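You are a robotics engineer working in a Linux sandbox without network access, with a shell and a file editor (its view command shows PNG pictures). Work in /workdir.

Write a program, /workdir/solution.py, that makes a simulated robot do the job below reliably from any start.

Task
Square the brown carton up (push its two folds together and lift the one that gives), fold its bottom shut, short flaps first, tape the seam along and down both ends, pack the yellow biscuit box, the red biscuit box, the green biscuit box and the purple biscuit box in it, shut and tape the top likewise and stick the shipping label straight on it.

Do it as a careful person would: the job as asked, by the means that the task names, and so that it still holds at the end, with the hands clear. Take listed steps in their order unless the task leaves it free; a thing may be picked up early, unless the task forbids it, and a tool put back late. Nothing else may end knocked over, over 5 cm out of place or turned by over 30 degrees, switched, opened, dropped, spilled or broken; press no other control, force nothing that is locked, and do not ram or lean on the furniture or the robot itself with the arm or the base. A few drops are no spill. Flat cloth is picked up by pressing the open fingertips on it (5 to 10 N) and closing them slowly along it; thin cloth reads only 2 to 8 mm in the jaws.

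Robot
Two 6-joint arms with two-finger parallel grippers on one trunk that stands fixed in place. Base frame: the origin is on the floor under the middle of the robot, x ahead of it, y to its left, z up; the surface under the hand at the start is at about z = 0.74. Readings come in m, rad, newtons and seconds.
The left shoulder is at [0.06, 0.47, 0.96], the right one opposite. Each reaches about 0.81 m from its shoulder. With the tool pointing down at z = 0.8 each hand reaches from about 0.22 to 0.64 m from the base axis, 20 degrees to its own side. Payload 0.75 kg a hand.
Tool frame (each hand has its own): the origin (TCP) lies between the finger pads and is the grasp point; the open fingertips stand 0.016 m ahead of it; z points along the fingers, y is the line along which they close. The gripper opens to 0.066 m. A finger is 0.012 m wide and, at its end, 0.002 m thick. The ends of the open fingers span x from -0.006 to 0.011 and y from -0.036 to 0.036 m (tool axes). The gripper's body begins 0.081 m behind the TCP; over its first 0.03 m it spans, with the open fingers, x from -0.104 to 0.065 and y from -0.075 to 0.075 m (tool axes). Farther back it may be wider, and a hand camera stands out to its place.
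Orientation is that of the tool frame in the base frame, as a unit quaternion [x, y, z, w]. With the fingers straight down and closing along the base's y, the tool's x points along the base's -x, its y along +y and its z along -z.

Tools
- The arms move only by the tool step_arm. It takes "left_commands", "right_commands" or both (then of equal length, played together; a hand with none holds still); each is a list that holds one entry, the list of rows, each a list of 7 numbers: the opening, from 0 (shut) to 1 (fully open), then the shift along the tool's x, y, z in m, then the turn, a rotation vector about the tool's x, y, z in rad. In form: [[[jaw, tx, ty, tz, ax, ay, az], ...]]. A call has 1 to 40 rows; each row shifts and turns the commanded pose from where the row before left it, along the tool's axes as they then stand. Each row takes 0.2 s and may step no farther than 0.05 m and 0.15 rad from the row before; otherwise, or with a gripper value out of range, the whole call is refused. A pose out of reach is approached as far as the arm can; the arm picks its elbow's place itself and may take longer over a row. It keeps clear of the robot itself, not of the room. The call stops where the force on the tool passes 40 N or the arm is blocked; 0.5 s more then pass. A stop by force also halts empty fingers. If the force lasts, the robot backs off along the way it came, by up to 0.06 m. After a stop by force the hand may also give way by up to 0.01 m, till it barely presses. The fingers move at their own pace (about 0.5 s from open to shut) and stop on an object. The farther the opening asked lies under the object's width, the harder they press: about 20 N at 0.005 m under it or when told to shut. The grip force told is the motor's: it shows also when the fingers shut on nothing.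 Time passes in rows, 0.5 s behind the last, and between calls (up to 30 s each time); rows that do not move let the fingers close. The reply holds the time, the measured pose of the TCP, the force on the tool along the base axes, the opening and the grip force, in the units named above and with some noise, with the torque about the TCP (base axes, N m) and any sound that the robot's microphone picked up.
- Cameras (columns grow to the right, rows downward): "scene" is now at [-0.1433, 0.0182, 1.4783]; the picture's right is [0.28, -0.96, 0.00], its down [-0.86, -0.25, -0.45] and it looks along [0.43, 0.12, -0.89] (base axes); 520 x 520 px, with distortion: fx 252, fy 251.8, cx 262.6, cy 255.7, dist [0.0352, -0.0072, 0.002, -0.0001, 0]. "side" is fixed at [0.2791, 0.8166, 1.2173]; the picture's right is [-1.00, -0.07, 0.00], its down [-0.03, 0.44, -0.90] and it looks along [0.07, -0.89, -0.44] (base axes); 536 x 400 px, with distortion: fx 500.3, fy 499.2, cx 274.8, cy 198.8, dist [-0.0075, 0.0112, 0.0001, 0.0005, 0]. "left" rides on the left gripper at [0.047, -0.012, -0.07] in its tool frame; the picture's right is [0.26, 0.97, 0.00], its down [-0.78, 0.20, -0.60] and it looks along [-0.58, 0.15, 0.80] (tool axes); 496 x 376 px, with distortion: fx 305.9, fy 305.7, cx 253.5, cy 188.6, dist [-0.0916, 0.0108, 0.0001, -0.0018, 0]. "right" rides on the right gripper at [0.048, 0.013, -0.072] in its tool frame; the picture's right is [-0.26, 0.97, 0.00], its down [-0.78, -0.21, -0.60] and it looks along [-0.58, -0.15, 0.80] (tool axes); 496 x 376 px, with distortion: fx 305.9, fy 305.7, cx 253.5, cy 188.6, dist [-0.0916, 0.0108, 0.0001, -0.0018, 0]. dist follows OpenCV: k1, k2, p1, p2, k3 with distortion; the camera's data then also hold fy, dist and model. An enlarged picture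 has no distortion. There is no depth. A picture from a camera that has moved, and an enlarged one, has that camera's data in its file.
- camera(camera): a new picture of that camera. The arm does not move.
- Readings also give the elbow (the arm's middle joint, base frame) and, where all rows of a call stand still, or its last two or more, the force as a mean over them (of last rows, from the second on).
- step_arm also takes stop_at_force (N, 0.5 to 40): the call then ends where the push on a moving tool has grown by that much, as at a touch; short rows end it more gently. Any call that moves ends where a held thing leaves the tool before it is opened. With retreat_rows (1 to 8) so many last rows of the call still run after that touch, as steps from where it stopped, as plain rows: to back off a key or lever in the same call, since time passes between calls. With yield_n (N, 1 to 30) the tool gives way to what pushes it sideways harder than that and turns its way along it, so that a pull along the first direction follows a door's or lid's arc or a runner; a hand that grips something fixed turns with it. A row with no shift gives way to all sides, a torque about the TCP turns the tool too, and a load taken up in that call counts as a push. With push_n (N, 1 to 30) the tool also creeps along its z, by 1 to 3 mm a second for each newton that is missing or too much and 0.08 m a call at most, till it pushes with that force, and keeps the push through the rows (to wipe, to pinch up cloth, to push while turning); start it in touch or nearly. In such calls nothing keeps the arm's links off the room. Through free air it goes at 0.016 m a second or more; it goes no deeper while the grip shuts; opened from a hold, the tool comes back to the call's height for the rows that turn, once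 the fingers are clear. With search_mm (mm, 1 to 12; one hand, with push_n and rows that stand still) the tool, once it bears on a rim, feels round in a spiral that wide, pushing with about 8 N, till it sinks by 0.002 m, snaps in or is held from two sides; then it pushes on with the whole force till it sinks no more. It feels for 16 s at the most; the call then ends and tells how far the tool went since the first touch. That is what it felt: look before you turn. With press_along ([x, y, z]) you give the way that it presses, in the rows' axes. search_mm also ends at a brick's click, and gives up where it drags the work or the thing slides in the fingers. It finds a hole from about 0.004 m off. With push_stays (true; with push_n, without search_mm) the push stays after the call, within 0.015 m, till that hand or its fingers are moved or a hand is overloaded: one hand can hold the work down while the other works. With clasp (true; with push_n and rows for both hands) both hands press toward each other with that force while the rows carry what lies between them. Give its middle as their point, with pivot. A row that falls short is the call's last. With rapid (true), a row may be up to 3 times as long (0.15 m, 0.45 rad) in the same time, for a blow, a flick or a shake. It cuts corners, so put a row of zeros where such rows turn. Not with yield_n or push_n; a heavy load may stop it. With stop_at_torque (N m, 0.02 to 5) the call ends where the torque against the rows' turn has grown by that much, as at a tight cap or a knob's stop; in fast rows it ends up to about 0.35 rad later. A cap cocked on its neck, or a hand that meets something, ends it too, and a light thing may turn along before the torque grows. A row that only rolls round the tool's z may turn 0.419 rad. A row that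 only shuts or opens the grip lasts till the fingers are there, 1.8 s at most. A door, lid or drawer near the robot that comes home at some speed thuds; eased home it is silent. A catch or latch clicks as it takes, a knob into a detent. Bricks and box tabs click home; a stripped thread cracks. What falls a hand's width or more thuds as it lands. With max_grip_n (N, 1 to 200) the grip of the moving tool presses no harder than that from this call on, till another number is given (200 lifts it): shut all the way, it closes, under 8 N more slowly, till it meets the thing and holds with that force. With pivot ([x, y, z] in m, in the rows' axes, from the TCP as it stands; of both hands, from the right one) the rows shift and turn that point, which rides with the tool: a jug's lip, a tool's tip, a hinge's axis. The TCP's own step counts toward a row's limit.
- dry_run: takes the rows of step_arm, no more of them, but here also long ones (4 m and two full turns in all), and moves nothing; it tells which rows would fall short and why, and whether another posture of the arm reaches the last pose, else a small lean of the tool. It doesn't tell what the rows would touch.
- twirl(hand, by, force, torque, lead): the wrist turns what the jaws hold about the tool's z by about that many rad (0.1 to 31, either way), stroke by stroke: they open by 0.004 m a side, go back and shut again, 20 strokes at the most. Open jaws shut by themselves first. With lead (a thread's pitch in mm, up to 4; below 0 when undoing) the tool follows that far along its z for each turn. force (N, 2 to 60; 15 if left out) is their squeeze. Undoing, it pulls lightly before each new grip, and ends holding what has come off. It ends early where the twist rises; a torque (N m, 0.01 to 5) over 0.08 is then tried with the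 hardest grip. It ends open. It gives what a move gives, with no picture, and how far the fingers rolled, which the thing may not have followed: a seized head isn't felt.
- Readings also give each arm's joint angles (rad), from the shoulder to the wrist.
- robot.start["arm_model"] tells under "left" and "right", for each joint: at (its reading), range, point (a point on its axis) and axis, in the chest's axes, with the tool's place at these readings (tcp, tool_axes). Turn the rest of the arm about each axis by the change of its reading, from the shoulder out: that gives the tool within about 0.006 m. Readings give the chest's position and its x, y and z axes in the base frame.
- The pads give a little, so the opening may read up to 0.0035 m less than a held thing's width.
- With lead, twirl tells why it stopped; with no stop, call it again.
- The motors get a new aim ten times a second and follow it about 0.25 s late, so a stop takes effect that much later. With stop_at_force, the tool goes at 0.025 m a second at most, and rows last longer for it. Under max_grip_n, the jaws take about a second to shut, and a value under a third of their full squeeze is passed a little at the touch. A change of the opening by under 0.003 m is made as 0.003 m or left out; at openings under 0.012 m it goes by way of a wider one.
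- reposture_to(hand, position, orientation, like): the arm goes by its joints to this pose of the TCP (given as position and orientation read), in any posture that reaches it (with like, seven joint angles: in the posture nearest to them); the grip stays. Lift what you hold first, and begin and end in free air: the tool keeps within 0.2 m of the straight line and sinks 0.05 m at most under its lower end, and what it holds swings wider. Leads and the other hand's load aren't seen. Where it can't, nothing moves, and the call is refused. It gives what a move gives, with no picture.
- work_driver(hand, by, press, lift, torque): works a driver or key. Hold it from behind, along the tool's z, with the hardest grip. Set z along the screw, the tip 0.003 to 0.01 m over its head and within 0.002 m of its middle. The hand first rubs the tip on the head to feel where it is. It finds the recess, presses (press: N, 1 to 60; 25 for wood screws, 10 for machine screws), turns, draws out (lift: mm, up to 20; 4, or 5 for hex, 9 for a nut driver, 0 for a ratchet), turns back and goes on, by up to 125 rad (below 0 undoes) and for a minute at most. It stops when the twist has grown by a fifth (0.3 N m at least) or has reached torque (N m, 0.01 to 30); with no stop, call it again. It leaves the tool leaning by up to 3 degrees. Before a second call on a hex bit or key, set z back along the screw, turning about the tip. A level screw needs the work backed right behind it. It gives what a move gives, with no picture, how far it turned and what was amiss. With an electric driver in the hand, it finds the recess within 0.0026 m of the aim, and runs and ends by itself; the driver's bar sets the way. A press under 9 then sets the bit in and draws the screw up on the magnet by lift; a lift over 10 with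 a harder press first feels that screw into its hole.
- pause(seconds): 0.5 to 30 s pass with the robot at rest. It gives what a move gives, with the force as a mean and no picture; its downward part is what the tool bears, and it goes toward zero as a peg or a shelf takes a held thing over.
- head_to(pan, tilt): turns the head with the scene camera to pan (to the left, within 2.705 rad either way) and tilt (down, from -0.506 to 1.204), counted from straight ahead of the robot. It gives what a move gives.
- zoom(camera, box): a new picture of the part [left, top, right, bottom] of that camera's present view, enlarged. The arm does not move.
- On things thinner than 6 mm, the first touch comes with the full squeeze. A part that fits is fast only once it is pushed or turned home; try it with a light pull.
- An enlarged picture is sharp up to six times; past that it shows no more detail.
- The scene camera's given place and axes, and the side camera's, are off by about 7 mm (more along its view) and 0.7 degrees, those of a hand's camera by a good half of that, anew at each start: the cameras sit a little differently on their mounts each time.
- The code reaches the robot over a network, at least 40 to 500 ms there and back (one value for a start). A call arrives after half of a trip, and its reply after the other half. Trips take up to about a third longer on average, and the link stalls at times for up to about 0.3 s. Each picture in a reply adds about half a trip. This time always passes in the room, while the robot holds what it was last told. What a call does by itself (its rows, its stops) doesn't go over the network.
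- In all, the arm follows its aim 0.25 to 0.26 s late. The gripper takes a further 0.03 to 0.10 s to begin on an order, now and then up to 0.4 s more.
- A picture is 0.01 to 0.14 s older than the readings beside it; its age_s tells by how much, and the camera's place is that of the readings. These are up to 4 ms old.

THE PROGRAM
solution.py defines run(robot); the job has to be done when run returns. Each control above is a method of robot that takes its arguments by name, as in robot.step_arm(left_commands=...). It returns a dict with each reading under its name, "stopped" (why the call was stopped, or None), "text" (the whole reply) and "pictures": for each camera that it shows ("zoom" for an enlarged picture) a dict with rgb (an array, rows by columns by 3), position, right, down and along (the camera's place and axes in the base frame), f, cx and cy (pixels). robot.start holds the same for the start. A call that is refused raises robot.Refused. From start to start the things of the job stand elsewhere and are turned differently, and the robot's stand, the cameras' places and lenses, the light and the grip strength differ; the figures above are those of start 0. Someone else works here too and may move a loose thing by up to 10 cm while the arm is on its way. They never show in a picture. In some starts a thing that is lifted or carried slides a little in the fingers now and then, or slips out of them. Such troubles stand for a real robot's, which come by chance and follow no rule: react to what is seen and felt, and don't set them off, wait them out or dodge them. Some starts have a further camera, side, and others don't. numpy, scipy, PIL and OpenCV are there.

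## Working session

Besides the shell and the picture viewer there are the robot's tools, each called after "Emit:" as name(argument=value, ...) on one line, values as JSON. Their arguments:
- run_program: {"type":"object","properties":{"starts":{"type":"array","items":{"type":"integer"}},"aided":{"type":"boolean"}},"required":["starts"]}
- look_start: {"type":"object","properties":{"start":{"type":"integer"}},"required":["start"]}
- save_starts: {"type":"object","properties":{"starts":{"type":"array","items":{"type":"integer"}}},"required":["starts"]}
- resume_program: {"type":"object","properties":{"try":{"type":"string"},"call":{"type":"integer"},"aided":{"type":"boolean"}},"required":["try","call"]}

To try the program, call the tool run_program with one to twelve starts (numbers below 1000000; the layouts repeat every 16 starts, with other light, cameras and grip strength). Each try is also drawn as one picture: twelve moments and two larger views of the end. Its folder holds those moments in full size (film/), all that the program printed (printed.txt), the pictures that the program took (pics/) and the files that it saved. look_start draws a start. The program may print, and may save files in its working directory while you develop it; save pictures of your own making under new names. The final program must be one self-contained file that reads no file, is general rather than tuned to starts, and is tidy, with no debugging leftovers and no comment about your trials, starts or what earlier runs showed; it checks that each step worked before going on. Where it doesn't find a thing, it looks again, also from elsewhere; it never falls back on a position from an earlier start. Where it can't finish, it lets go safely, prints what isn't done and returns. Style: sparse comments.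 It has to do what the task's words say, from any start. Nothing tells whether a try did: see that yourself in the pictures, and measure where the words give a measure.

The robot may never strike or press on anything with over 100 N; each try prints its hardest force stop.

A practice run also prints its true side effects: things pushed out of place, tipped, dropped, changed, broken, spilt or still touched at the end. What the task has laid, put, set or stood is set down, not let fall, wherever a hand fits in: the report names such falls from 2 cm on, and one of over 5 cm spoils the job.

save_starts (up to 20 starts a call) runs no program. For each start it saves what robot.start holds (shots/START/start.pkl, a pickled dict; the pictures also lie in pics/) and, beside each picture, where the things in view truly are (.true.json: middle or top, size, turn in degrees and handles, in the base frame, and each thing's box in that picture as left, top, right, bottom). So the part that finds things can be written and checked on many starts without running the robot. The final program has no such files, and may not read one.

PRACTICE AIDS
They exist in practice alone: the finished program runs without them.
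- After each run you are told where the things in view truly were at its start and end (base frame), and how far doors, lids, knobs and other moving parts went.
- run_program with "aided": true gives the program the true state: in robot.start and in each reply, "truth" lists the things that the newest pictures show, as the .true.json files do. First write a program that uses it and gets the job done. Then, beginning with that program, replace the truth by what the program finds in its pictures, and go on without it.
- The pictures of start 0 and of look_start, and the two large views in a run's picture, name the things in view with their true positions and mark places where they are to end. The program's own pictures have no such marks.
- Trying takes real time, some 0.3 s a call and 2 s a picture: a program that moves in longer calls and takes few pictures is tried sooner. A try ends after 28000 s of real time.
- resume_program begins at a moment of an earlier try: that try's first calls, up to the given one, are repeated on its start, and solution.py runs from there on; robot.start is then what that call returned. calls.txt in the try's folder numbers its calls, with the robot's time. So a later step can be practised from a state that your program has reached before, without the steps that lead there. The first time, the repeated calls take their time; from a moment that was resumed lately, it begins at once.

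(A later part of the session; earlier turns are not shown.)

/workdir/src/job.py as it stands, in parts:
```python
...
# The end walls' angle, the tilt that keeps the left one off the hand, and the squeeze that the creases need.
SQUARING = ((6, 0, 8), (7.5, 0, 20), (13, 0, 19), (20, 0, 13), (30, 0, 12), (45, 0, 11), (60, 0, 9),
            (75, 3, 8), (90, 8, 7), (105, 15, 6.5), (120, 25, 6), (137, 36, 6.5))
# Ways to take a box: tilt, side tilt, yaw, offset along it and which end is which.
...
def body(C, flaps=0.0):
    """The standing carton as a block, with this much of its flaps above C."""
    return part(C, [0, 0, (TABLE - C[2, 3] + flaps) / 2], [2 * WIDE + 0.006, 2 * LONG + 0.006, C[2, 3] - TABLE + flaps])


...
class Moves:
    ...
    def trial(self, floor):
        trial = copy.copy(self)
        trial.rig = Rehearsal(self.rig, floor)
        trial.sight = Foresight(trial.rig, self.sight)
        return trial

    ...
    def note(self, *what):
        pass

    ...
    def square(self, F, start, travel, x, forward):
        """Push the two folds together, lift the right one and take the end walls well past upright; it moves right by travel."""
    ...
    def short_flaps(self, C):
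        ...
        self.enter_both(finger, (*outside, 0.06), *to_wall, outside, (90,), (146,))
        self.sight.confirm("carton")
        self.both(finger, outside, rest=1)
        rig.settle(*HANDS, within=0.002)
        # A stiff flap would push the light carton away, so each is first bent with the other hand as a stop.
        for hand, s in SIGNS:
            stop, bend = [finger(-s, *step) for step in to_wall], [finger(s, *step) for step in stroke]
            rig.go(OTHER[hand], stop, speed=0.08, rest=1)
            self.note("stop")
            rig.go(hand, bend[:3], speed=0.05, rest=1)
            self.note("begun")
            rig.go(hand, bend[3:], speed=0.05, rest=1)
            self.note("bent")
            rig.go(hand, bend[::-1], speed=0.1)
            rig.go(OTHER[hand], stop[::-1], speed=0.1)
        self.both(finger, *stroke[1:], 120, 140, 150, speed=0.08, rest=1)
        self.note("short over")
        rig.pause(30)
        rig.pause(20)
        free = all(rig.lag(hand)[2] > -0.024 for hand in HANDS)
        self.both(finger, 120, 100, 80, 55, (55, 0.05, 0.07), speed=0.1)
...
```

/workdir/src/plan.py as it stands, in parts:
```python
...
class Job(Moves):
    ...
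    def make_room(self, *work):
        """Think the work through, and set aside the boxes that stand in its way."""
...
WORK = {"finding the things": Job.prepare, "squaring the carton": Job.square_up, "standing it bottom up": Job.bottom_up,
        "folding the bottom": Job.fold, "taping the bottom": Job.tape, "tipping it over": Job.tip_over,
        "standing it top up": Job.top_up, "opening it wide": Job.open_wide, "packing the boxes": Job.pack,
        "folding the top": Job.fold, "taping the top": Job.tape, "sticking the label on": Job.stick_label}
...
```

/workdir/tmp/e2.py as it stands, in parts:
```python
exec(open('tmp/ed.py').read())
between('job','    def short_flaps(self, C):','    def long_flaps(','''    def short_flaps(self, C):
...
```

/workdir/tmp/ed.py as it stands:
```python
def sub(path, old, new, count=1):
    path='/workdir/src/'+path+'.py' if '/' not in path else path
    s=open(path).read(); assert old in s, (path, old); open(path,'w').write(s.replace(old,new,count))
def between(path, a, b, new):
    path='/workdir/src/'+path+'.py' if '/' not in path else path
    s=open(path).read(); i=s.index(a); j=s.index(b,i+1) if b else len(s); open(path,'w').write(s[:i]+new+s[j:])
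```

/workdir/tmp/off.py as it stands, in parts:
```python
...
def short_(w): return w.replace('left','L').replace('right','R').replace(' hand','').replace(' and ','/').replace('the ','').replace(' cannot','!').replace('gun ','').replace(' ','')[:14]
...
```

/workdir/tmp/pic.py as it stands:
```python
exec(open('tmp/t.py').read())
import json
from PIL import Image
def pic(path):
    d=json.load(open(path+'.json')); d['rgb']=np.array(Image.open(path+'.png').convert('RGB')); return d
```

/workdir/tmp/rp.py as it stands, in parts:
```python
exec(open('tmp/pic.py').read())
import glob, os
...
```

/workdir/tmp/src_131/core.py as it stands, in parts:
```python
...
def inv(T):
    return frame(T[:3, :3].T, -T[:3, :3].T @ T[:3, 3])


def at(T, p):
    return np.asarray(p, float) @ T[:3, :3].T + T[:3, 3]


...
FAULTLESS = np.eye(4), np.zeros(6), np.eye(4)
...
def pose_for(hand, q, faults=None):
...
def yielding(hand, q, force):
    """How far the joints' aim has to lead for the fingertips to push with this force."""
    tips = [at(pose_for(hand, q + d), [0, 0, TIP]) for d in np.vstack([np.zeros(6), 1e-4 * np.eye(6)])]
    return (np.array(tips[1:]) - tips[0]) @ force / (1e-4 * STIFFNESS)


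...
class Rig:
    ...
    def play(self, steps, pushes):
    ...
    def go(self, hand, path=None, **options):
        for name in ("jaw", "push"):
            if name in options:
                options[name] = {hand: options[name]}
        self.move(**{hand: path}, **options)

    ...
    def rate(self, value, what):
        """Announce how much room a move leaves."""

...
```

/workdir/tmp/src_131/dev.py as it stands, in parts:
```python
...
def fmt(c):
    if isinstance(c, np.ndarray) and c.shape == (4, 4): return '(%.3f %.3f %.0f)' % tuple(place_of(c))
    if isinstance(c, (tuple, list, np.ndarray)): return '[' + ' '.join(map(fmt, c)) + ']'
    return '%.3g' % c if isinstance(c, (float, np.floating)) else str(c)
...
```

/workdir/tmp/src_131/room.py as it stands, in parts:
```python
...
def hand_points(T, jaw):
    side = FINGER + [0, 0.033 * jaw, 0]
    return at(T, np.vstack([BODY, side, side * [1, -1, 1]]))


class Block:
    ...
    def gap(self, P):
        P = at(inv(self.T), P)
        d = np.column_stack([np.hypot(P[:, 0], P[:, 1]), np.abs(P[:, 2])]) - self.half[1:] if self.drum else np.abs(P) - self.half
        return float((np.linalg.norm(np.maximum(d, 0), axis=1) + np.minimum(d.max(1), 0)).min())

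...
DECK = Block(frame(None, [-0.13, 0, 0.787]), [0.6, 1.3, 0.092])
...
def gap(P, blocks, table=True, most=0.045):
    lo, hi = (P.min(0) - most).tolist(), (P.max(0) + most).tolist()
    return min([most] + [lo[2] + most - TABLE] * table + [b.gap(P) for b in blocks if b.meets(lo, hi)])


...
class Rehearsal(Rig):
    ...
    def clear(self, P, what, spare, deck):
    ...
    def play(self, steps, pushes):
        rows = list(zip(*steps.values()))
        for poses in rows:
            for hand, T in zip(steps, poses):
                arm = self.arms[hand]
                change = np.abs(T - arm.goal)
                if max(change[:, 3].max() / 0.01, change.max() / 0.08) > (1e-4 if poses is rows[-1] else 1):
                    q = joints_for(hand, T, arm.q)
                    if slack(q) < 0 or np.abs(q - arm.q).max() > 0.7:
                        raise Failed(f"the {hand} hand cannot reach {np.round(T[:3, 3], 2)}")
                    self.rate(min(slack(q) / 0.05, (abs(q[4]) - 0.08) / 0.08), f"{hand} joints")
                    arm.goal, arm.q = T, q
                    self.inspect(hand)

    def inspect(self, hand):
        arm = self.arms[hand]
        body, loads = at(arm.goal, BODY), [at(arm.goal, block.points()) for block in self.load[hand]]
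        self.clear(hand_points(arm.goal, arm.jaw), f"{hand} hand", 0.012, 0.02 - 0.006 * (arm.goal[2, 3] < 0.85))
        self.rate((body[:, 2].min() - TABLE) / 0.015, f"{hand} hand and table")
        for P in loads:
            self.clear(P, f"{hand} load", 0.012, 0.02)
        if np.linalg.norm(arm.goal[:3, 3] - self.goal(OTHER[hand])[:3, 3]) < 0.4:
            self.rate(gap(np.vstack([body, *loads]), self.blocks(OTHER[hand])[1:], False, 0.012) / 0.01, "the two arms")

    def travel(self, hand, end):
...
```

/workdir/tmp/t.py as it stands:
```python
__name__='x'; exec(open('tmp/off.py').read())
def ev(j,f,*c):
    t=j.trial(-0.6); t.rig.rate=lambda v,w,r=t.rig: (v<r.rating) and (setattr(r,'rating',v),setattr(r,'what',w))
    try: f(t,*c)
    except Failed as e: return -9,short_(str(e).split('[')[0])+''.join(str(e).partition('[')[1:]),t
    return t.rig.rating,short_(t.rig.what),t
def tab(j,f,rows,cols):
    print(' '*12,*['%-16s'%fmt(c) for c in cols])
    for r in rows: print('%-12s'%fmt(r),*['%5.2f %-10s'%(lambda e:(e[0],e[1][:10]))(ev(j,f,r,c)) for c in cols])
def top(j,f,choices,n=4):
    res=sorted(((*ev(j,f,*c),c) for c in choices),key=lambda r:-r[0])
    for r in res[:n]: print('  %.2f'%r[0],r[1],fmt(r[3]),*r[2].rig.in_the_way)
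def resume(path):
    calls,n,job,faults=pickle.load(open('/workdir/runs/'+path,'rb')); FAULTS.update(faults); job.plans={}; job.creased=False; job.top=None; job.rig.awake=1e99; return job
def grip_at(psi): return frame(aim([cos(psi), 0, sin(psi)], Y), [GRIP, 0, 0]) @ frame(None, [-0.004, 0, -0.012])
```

```bash
cd /workdir; tail -8 runs/135_start96/log.txt | cut -c1-200; cat > tmp/r4.py <<'EOF'
exec(open('tmp/pic.py').read())
import glob
def cmdgaps(path):
    j=resume(path); t=j.trial(-9); out=[]
    r=t.rig; play=r.play
    def p(steps,pushes):
        play(steps,pushes)
        for h in steps:
            a=r.arms[h]; f=pushes[h][-1]; a.push=f
            if h=='left' and np.any(f):
                C=pose_for(h,a.q+yielding(h,a.q,f),FAULTLESS)
                out.append('%.0f/%.0f/%.0f'%(1000*DECK.gap(hand_points(a.goal,0)),1000*DECK.gap(hand_points(pose_for(h,a.q,FAULTLESS),0)),1000*DECK.gap(hand_points(C,0))))
                if len(out)==4: P=hand_points(C,0); d=[DECK.gap(p[None]) for p in P]; out.append(str(P[np.argmin(d)])+str(at(inv(C),P[np.argmin(d)])))
    r.play=p
    try: t.square(*j.args)
    except Failed as e: print(e)
    print(path,fmt(j.args),*out[:12])
for f in sorted(glob.glob('runs/135_*/cps*.pkl')+glob.glob('runs/12[4-7]_*/cps*.pkl')): 
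    try: cmdgaps(f[5:])
    except Exception as e: print(f,repr(e))
EOF
python3 tmp/r4.py | cut -c1-230
```

```text
  ahead 20 -0.85
  398 30: lag [-2 -2 1] [4 3 7] o 0.0 65.9 0.310 0.125 4 th28 
  ahead 30 -1.88
  ahead 45 -2.7
!! 401 step_arm stopped in row 3 (left hand): the force on the tool passed its limit at 52 N (the readings are from  
!! TROUBLE 401 stopped in row 3 (left hand): the force on the tool passed its limit at 52 N (the readings are from after the  ['square_up', 'open_up', 'square', 'square', 'press']
## step 1 squaring the carton try 3 call 411 t=675 real=564
!! CRASH SystemError('stop') [('carry_out', 2503), ('job_note', 2621)]
125_start80/cps194.pkl [(0.334 0.122 -0) 2 0.12 -0.035 27] 24/20/19 24/20/17 24/20/17 24/20/14 [0.184 0.258 0.813][ 0.063 -0.027 -0.097] 24/20/15 24/20/17 24/20/18 24/20/18 24/19/18 24/19/17 25/20/19
126_start80/cps194.pkl [(0.334 0.122 -0) 2 0.12 -0.035 27] 24/20/19 24/20/17 24/20/17 24/20/14 [0.184 0.258 0.813][ 0.063 -0.027 -0.097] 24/20/15 24/20/17 24/20/18 24/20/18 24/19/18 24/19/17 25/20/19
127_start27/cps193.pkl [(0.334 -0.077 0) 2 0.03 -0.025 0] 76/68/66 76/68/62 76/68/60 76/68/49 [0.219 0.04  0.835][ 0.063 -0.027 -0.072] 76/68/50 76/68/57 76/68/59 76/68/60 76/68/62 76/68/63 76/68/63
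127_start70/cps174.pkl [(0.321 -0.021 -0) 2 0.09 -0.03 30] 14/14/12 14/14/9 14/14/7 14/14/1 [0.171 0.121 0.808][ 0.063 -0.027 -0.097] 14/14/2 14/14/6 14/14/8 13/13/8 13/13/9 13/13/8 14/14/9
127_start73/cps119.pkl [(0.334 -0.030 -2) 2 0.06 0 0] 107/106/105 107/106/99 107/106/97 107/106/86 [0.256 0.091 0.834][ 0.063 -0.027 -0.072] 107/106/87 107/106/94 106/106/96 106/105/97 105/104/98 105/104/98 105/104/98
127_start80/cps200.pkl [(0.337 0.119 -0) 2 0.12 -0.035 27] 27/23/22 27/23/20 27/23/19 27/23/17 [0.187 0.255 0.813][ 0.063 -0.027 -0.097] 27/23/17 27/23/20 27/23/21 27/23/21 27/22/21 27/22/20 28/23/22
127_start81/cps172.pkl [(0.337 -0.018 -0) 2 0.06 -0.025 15] 54/48/47 54/48/43 54/48/41 54/48/33 [0.203 0.118 0.835][ 0.063 -0.027 -0.097] 54/48/34 54/48/39 54/48/41 54/48/42 54/48/43 54/48/44 59/52/48
127_start83/cps119.pkl [(0.334 0.002 -0) 2 0.09 -0.025 15] 50/44/43 50/44/39 50/44/38 50/44/31 [0.201 0.139 0.837][ 0.063 -0.027 -0.097] 50/44/32 50/44/36 50/44/38 50/44/39 50/44/39 51/44/40 55/48/44
127_start84/cps149.pkl [(0.338 -0.051 1) 2 0.06 -0.025 0] 77/81/79 77/81/75 77/81/73 77/81/64 [0.234 0.078 0.834][ 0.063 -0.016 -0.072] 77/81/65 77/81/71 77/81/73 77/81/74 78/81/76 78/81/76 78/82/77
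127_start86/cps179.pkl [(0.320 -0.020 0) 2 0.09 -0.035 27] 10/10/9 10/10/6 10/10/4 10/10/-2 [0.168 0.123 0.813][ 0.063 -0.027 -0.097] 10/10/-1 10/10/3 10/10/5 10/10/5 10/10/6 10/10/6 12/11/9
127_start94/cps120.pkl [(0.352 0.120 5) 2 0.12 0 0] 101/104/103 101/104/101 101/104/101 101/104/99 [0.269 0.288 0.829][ 0.063  0.027 -0.097] 101/104/99 101/104/101 102/105/104 104/107/106 107/109/108 110/112/110 114/116/113
127_start94/cps183.pkl [(0.356 0.162 5) 2 0.12 0 0] 107/110/109 107/110/107 107/110/107 107/110/105 [0.275 0.315 0.807][ 0.063  0.027 -0.072] 107/110/106 107/110/108 108/111/110 110/113/112 112/115/114 115/117/116 118/120/118
127_start95/cps216.pkl [(0.336 0.109 1) 2 0.12 -0.025 0] 74/54/53 74/54/50 74/54/50 74/54/46 [0.216 0.232 0.825][ 0.063 -0.027 -0.072] 74/54/47 74/54/49 75/54/51 75/54/51 75/54/52 76/55/52 77/56/54
135_start101/cps119.pkl [(0.331 -0.098 -0) 2 0.03 -0.03 30] 23/7/5 23/7/0 23/7/-2 23/7/-13 [0.157 0.037 0.808][ 0.063 -0.027 -0.097] 23/7/-12 23/7/-6 23/7/-3 23/6/-2 23/6/-0 23/6/-0 24/7/2
135_start101/cps195.pkl [(0.334 -0.091 -0) 2 0.03 -0.03 30] 26/10/9 26/10/3 26/10/1 26/10/-10 [0.16  0.044 0.808][ 0.063 -0.027 -0.097] 26/10/-9 26/10/-2 26/10/-0 26/10/1 26/9/3 26/9/3 27/11/5
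135_start101/cps270.pkl [(0.338 -0.087 0) 2 0.03 -0.03 30] 28/12/11 28/12/6 28/12/3 28/12/-7 [0.163 0.046 0.808][ 0.063 -0.027 -0.097] 28/12/-6 28/12/0 28/12/3 28/12/4 28/12/5 28/12/6 30/13/7
135_start102/cps177.pkl [(0.318 -0.019 1) 2 0.09 -0.025 27] 16/15/14 16/15/10 16/15/9 16/15/3 [0.173 0.122 0.813][ 0.063 -0.027 -0.097] 16/15/4 16/15/8 16/15/10 16/15/10 16/16/12 17/16/12 19/18/15
135_start96/cps195.pkl [(0.335 0.120 0) 2 0.12 -0.035 27] 25/20/19 25/20/17 25/20/16 25/20/14 [0.184 0.257 0.813][ 0.063 -0.027 -0.097] 25/20/15 25/20/17 25/20/18 25/20/18 25/19/18 25/19/17 26/21/20
135_start96/cps285.pkl [(0.319 0.121 0) 2 0.12 -0.025 21] 25/21/20 25/21/18 25/21/18 25/21/16 [0.186 0.256 0.824][ 0.063 -0.027 -0.097] 25/21/16 25/21/18 25/21/20 25/21/20 26/21/20 26/21/20 30/26/25
135_start96/cps372.pkl [(0.320 0.122 2) 2 0.12 -0.025 21] 24/20/18 24/20/17 24/20/17 24/20/15 [0.185 0.254 0.825][ 0.063 -0.027 -0.097] 24/20/16 24/20/17 24/20/19 25/20/19 25/21/20 26/22/20 31/27/26
135_start98/cps168.pkl [(0.333 -0.070 1) 2 0.03 -0.025 0] 73/68/66 73/68/62 73/68/60 73/68/51 [0.22  0.049 0.836][ 0.063 -0.027 -0.072] 73/68/52 73/68/58 73/68/60 73/68/61 74/68/63 74/68/63 74/68/64
```

```bash
cd /workdir; cat > tmp/e3.py <<'EOF'
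exec(open('tmp/ed.py').read())
sub('job','''(30, 0, 12), (45, 0, 11), (60, 0, 9),
            (75, 3, 8),''','''(30, 0.5, 12), (45, 1.3, 11), (60, 2, 9),
            (75, 4, 8),''')
sub('room','''                    arm.goal, arm.q = T, q
                    self.inspect(hand)
''','''                    arm.goal, arm.q = T, q
                    self.inspect(hand)
        for hand in steps:
            if pushes[hand][-1].any():
                self.check_command(hand, yielding(hand, self.arms[hand].q, pushes[hand][-1]))
            self.arms[hand].push = pushes[hand][-1]

    def check_command(self, hand, lead=0.0):
        """The robot keeps clear of itself by the commanded pose, which is not the true one."""
        arm = self.arms[hand]
        P = hand_points(pose_for(hand, arm.q + lead, FAULTLESS), arm.jaw)
        self.rate((gap(P, [DECK], False, 0.002) + 0.005) / 0.007, f"{hand} command and deck")
''')
sub('room','''        for P in loads:
''','''        if body[:, 2].min() < 0.86:
            self.check_command(hand)
        for P in loads:
''')
sub('job','''            rig.go(hand, bend[:3], speed=0.05, rest=1)
            self.note("begun")
            rig.go(hand, bend[3:], speed=0.05, rest=1)
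''','''            rig.go(hand, bend, speed=0.05, rest=1)
''')
sub('job','''            self.note("stop")
''','')
EOF
python3 tmp/e3.py; ./B 'watch=True, trace=True, upto=0.2, cp="135_start96/cps372.pkl", main=square_test'; cat > tmp/r5.py <<'EOF'
exec(open('tmp/pic.py').read())
V=True
for path in sys.argv[1:]:
    j=resume(path); j=TOP[0]=j.trial(-0.6); j.rig.rate=lambda v,w,r=j.rig: (v<r.rating) and (setattr(r,'rating',v),setattr(r,'what',w))
    work=list(WORK.items())[1:]; V=False; print('==',path,end=' ')
    for n,(name,step) in enumerate(work):
        t0=time.time(); j.rig.rating=1; j.rig.what=''; j.rig.in_the_way=set(); WHY.clear(); j.next=None; j.creased=False
        try:
            if n==0: j.make_room(*[w[1] for w in work[:7]])
            step(j)
        except Failed as e: print(name,'FAILED',e,WHY.most_common(6)); break
        print(f'{step.__name__} {j.rig.rating:.2f}',short_(j.rig.what),*j.rig.in_the_way,fmt(j.C) if n<2 else '',f'{time.time()-t0:.0f}s',end=' | ',flush=True)
    print()
EOF
(python3 tmp/r5.py 135_start101/cp1.pkl 127_start95/cp1.pkl 135_start102/cp1.pkl > tmp/r5a.txt 2>&1 &) ; (python3 tmp/r5.py 135_start96/cp1.pkl 127_start86/cp1.pkl 127_start70/cp1.pkl > tmp/r5b.txt 2>&1 &)
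```

```text
(no output)
```

Emit:
resume_program(try="135_start96", call=372, aided=true)

```text
start 96: the program ran to its end; ended at 691 s after 47 calls; force stops 0; side effects: none; picture: runs/136_start96/film.png
truly, at the start (base frame, m): yellow biscuit box middle [0.527, 0.162, 0.756], turned 110.0 degrees; brown carton inside top [0.212, 0.024, 0.811], turned -102.0 degrees; red biscuit box middle [0.4, 0.151, 0.756], turned 57.0 degrees; green biscuit box middle [0.523, 0.033, 0.756], turned -115.0 degrees; purple biscuit box middle [0.419, -0.078, 0.756], turned 0.0 degrees; shipping label middle [0.362, 0.313, 0.815], turned -91.0 degrees; brown carton back top flap middle [0.302, -0.133, 0.75], turned to 0.0 degrees (shut 90.0, open 0.0); brown carton front top flap middle [0.33, 0.0, 0.742], turned to 0.0 degrees (shut 90.0, open 0.0); brown carton left top flap middle [0.332, 0.032, 0.748], turned to 0.0 degrees (shut 90.0, open 0.0); red tape gun middle [0.368, -0.222, 0.769], turned 7.0 degrees; brown carton back wall middle [0.224, -0.116, 0.75], turned to 178.0 degrees (shut 90.0, open 0.0); brown carton left wall middle [0.258, 0.048, 0.748], turned to 2.0 degrees (shut 90.0, open 0.0); label feeder middle [0.4, 0.312, 0.777], turned -91.0 degrees; brown carton back bottom flap middle [0.146, -0.1, 0.75], turned to 0.0 degrees (shut 90.0, open 0.0); brown carton left bottom flap middle [0.183, 0.063, 0.748], turned to 0.0 degrees (shut 90.0, open 0.0); cashew cookie middle [0.349, 0.437, 0.759], turned 51.0 degrees
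truly, at the end (base frame, m): brown carton middle [0.318, -0.001, 0.742], turned -81.0 degrees; yellow biscuit box middle [0.527, 0.162, 0.756], turned 110.0 degrees; brown carton inside top [0.278, -0.007, 0.811], turned -81.0 degrees; red biscuit box middle [0.508, 0.25, 0.756], turned 0.0 degrees; green biscuit box middle [0.523, 0.033, 0.756], turned -115.0 degrees; purple biscuit box middle [0.508, -0.081, 0.756], turned 0.0 degrees; shipping label middle [0.362, 0.313, 0.815], turned -91.0 degrees; chocolate tart middle [0.291, 0.495, 0.759], turned -43.0 degrees; baked pineapple tart middle [0.233, 0.495, 0.759], turned 4.0 degrees; baked pineapple tart middle [0.291, 0.553, 0.759], turned 51.0 degrees; cashew cookie middle [0.233, 0.553, 0.759], turned -90.0 degrees; cashew cookie middle [0.291, 0.437, 0.759], turned 4.0 degrees; chocolate tart middle [0.233, 0.437, 0.759], turned -90.0 degrees; chocolate tart middle [0.349, 0.495, 0.759], turned 51.0 degrees; chocolate tart middle [0.349, 0.553, 0.759], turned 4.0 degrees; cashew cookie middle [0.349, 0.437, 0.759], turned 51.0 degrees
truly, parts that move: brown carton back top flap turns from 90 (shut) to 0 (open) degrees: 0 at the start, 0 to 0.5 on the way, 0.4 at the end; brown carton front top flap turns from 90 (shut) to 0 (open) degrees: 0 at the start, 0 to 1.3 on the way, 1.3 at the end; brown carton left top flap turns from 90 (shut) to 0 (open) degrees: 0 at the start, 0 to 0.3 on the way, 0.1 at the end; brown carton back wall turns from 90 (shut) to 0 (open) degrees: 178 at the start, 45 to 178 on the way, 89.1 at the end; brown carton left wall turns from 90 (shut) to 0 (open) degrees: 2 at the start, 2 to 135 on the way, 90.9 at the end; brown carton back bottom flap turns from 90 (shut) to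 0 (open) degrees: 0 at the start, 0 to 0 on the way, 0 at the end; brown carton left bottom flap turns from 90 (shut) to 0 (open) degrees: 0 at the start, 0 to 0 on the way, 0 at the end; brown carton front bottom flap turns from 90 (shut) to 0 (open) degrees: 0.1 at the start, 0.1 to 0.1 on the way, 0.1 at the end
```

```bash
cd /workdir; tail -32 runs/136_start96/log.txt | cut -c1-150; cat tmp/r5a.txt tmp/r5b.txt
```

```text
  389 L 15.5 z5.0 [1 -3 0] [-6  9 21] R -12.1 z10.6 [-4 0 -2] [1 0 3]
  390 L 15.5 z5.0 [1 -3 -0] [-5  9 20] R -8.2 z9.0 [3 0 -0] [-4 -6  2]
  391 L 15.5 z5.1 [1 -3 -0] [-5 10 20] R -6.3 z8.4 [1 1 0] [-4 -6  2]
  392 L 15.5 z5.1 [1 -3 -0] [-5  8 19] R -3.0 z7.8 [2 1 1] [-5 -6  1]
  393 L 15.5 z5.1 [1 -3 -0] [-5  8 18] R 1.9 z7.5 [1 2 2] [-6 -7  2]
  394 L 15.5 z5.1 [1 -3 -0] [-5  9 19] R 8.5 z8.9 [1 2 2] [-4 -7  2]
  395 L 15.6 z5.0 [1 -4 0] [-11  16  20] R 14.0 z9.9 [2 -2 1] [-2 -7  3]
  396 L 15.2 z5.1 [1 -3 -0] [-9 16 19] R 14.1 z15.9 [2 -1 2] [ 1 -6 -6]
  ahead 6 -0.134
  397 L 11.8 z5.0 [-3 0 -0] [-4 24 19] R 12.3 z20.0 [1 1 2] [  1 -19  -5]
  ahead 7.5 1.26
  398 L 11.7 z5.0 [-3 0 -0] [-5 22 12] R 14.5 z33.0 [1 1 1] [  2 -17  -5]
  ahead 13 1.29
  399 L 11.6 z5.1 [-3 0 -0] [-4 16 10] R 18.6 z49.0 [1 1 1] [  1 -12  -5]
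  ahead 20 0.981
  400 L 4.2 z7.5 [-0 -3 1] [ -2  14 -10] R 19.5 z69.0 [2 -0 1] [  0 -10  -3]
  400 30: lag [-0 -3 1] [2 -0 1] o 0.0 65.9 0.309 0.125 4 th29 
  ahead 30 0.143
  402 L -17.6 z10.7 [-2 -3 0] [ -1  12 -10] R 17.9 z98.0 [2 -1 -2] [ 0 -8  0]
  ahead 45 0.3
  403 L -47.6 z10.9 [2 -2 3] [-3 11  3] R 16.2 z119.2 [2 -3 -2] [ 0 -4 -1]
  ahead 60 1.51
  404 75: lag [2 0 3] [3 -5 -3] o 0.0 65.9 0.311 0.036 5 th79 tilt5 z0.816 
  ahead 75 5.06
  ahead 90 3.05
  ahead 105 12.4
  ahead 120 10.2
  409 137: lag [4 -4 7] [-4 1 -5] o 0.0 65.9 0.316 -0.015 8 th135 tilt35 z0.868 
  ahead 137 -7.87
  414 L -112.4 z8.3 [1 -8 9] [-1  5  3] R 9.0 z139.0 [3 -2 -1] [-3 -4  4]
  415 L -58.3 z8.0 [1 -2 0] [ 2 -3 -8] R -13.2 z139.8 [-3 -1 -3] [ 6  8 -1]
## end 419 ? real=286
== 135_start101/cp1.pkl square_up 1.00  (0.332 -0.130 -6) 23s | bottom_up 0.65 R/deck (0.290 -0.025 0) 0s | fold 1.00   1s | tape 1.00   2s | tip_over 1.00   1s | top_up 0.92 L/deck  0s | open_wide 1.00   0s | pack 1.00   1s | fold 1.00   5s | tape 0.98 twoarms  2s | stick_label 0.85 L/feeder  1s | 
== 127_start95/cp1.pkl aside purple aside yellow square_up 1.00  (0.335 -0.010 0) 47s | bottom_up 0.92 L/deck (0.305 -0.025 0) 0s | fold 1.00   1s | tape 1.00   1s | tip_over 1.00   0s | top_up 0.92 R/deck  0s | open_wide 1.00   0s | pack 1.00  green  1s | fold 1.00   5s | tape 1.00   1s | stick_label 1.00   0s | 
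== 135_start102/cp1.pkl square_up 0.51 Lcommand/deck (0.320 -0.110 0) 24s | bottom_up 0.80 L/deck (0.305 -0.025 0) 0s | fold 1.00   1s | tape 1.00   1s | tip_over 0.89 L/label  0s | top_up 0.66 L/deck  0s | open_wide 1.00   0s | pack 1.00  green  1s | fold 0.65 Ljoints  24s | tape 1.00   1s | stick_label 0.69 L/feeder  1s | 
== 135_start96/cp1.pkl aside purple aside red square_up 0.69 L/table (0.335 0.000 0) 71s | bottom_up 0.92 L/deck (0.305 -0.010 0) 0s | fold 1.00   1s | tape 1.00   1s | tip_over 0.60 R/roll  0s | top_up 0.92 L/deck  0s | open_wide 1.00   0s | pack 1.00  green  1s | fold 0.80 R/roll  12s | tape 1.00   1s | stick_label 0.85 L/feeder  1s | 
== 127_start86/cp1.pkl square_up 0.61 Lcommand/deck (0.320 -0.110 0) 21s | bottom_up 0.80 L/deck (0.305 -0.010 0) 0s | fold 1.00   1s | tape 1.00   1s | tip_over 0.89 L/label  0s | top_up 0.66 L/deck  0s | open_wide 1.00   0s | pack 1.00  green  1s | fold 0.45 Ljoints  25s | tape 0.54 Rload/label  2s | stick_label 0.69 L/feeder  2s | 
== 127_start70/cp1.pkl square_up 0.55 Lcommand/deck (0.320 -0.110 0) 28s | bottom_up 0.80 L/deck (0.305 -0.010 0) 0s | fold 1.00   1s | tape 1.00   2s | tip_over 0.89 L/label  0s | top_up 0.66 L/deck  0s | open_wide 1.00   0s | pack 1.00  green  1s | fold 0.44 Ljoints  24s | tape 0.56 Rload/label  1s | stick_label 0.69 L/feeder  1s | 
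```

```bash
cd /workdir && cat F && cat B && ls && wc -l src/*.py
```

```text
#!/usr/bin/env python3
# ./F : build the clean program
import re, ast, subprocess
s = "".join(open(f"/workdir/src/{n}.py").read() for n in "core room eye sight job plan".split())
s = re.sub(r"    def note\(self, \*what\):\n        pass\n\n", "", s)
s = re.sub(r"^ *(if [^\n]*: )?(self|job)\.note\([^\n]*\n", "", s, flags=re.M)
s = s.replace('''    rig = Rig(robot)
    carry_out(Job(rig, Sight(rig)), 0)


def carry_out(job, first):
''', '''    rig = Rig(robot)
    job = Job(rig, Sight(rig))
''').replace("range(first, len(work))", "range(len(work))").replace("for attempt in range(", "for _ in range(")
assert ".note(" not in s and "carry_out" not in s
ast.parse(s); open("/workdir/solution.py", "w").write(s)
print(len(s.split("\n")), "lines", subprocess.run("python3 -m pyflakes /workdir/solution.py", shell=True, capture_output=True, text=True).stdout)
#!/bin/bash
# ./B 'dict(...)' : build the practice program with these options; src/exp.py is appended if EXP=1
cd /workdir; cat src/core.py src/room.py src/eye.py src/sight.py src/job.py src/plan.py src/dev.py $([ -n "$EXP" ] && echo src/exp.py) > solution.py
echo "OPTIONS = dict($1)" >> solution.py; python3 -m pyflakes solution.py 2>/dev/null | grep -v "imported but\|redefinition"; python3 -c "import ast;ast.parse(open('solution.py').read())"
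B
F
L
O
S
b.sh
last.sh
mont.py
pics
runs
sheet.py
shots
solution.py
src
start0
tmp
tools.py
   427 src/core.py
   156 src/dev.py
    11 src/exp.py
   165 src/eye.py
   780 src/job.py
   481 src/plan.py
   229 src/room.py
   446 src/sight.py
  2695 total
```

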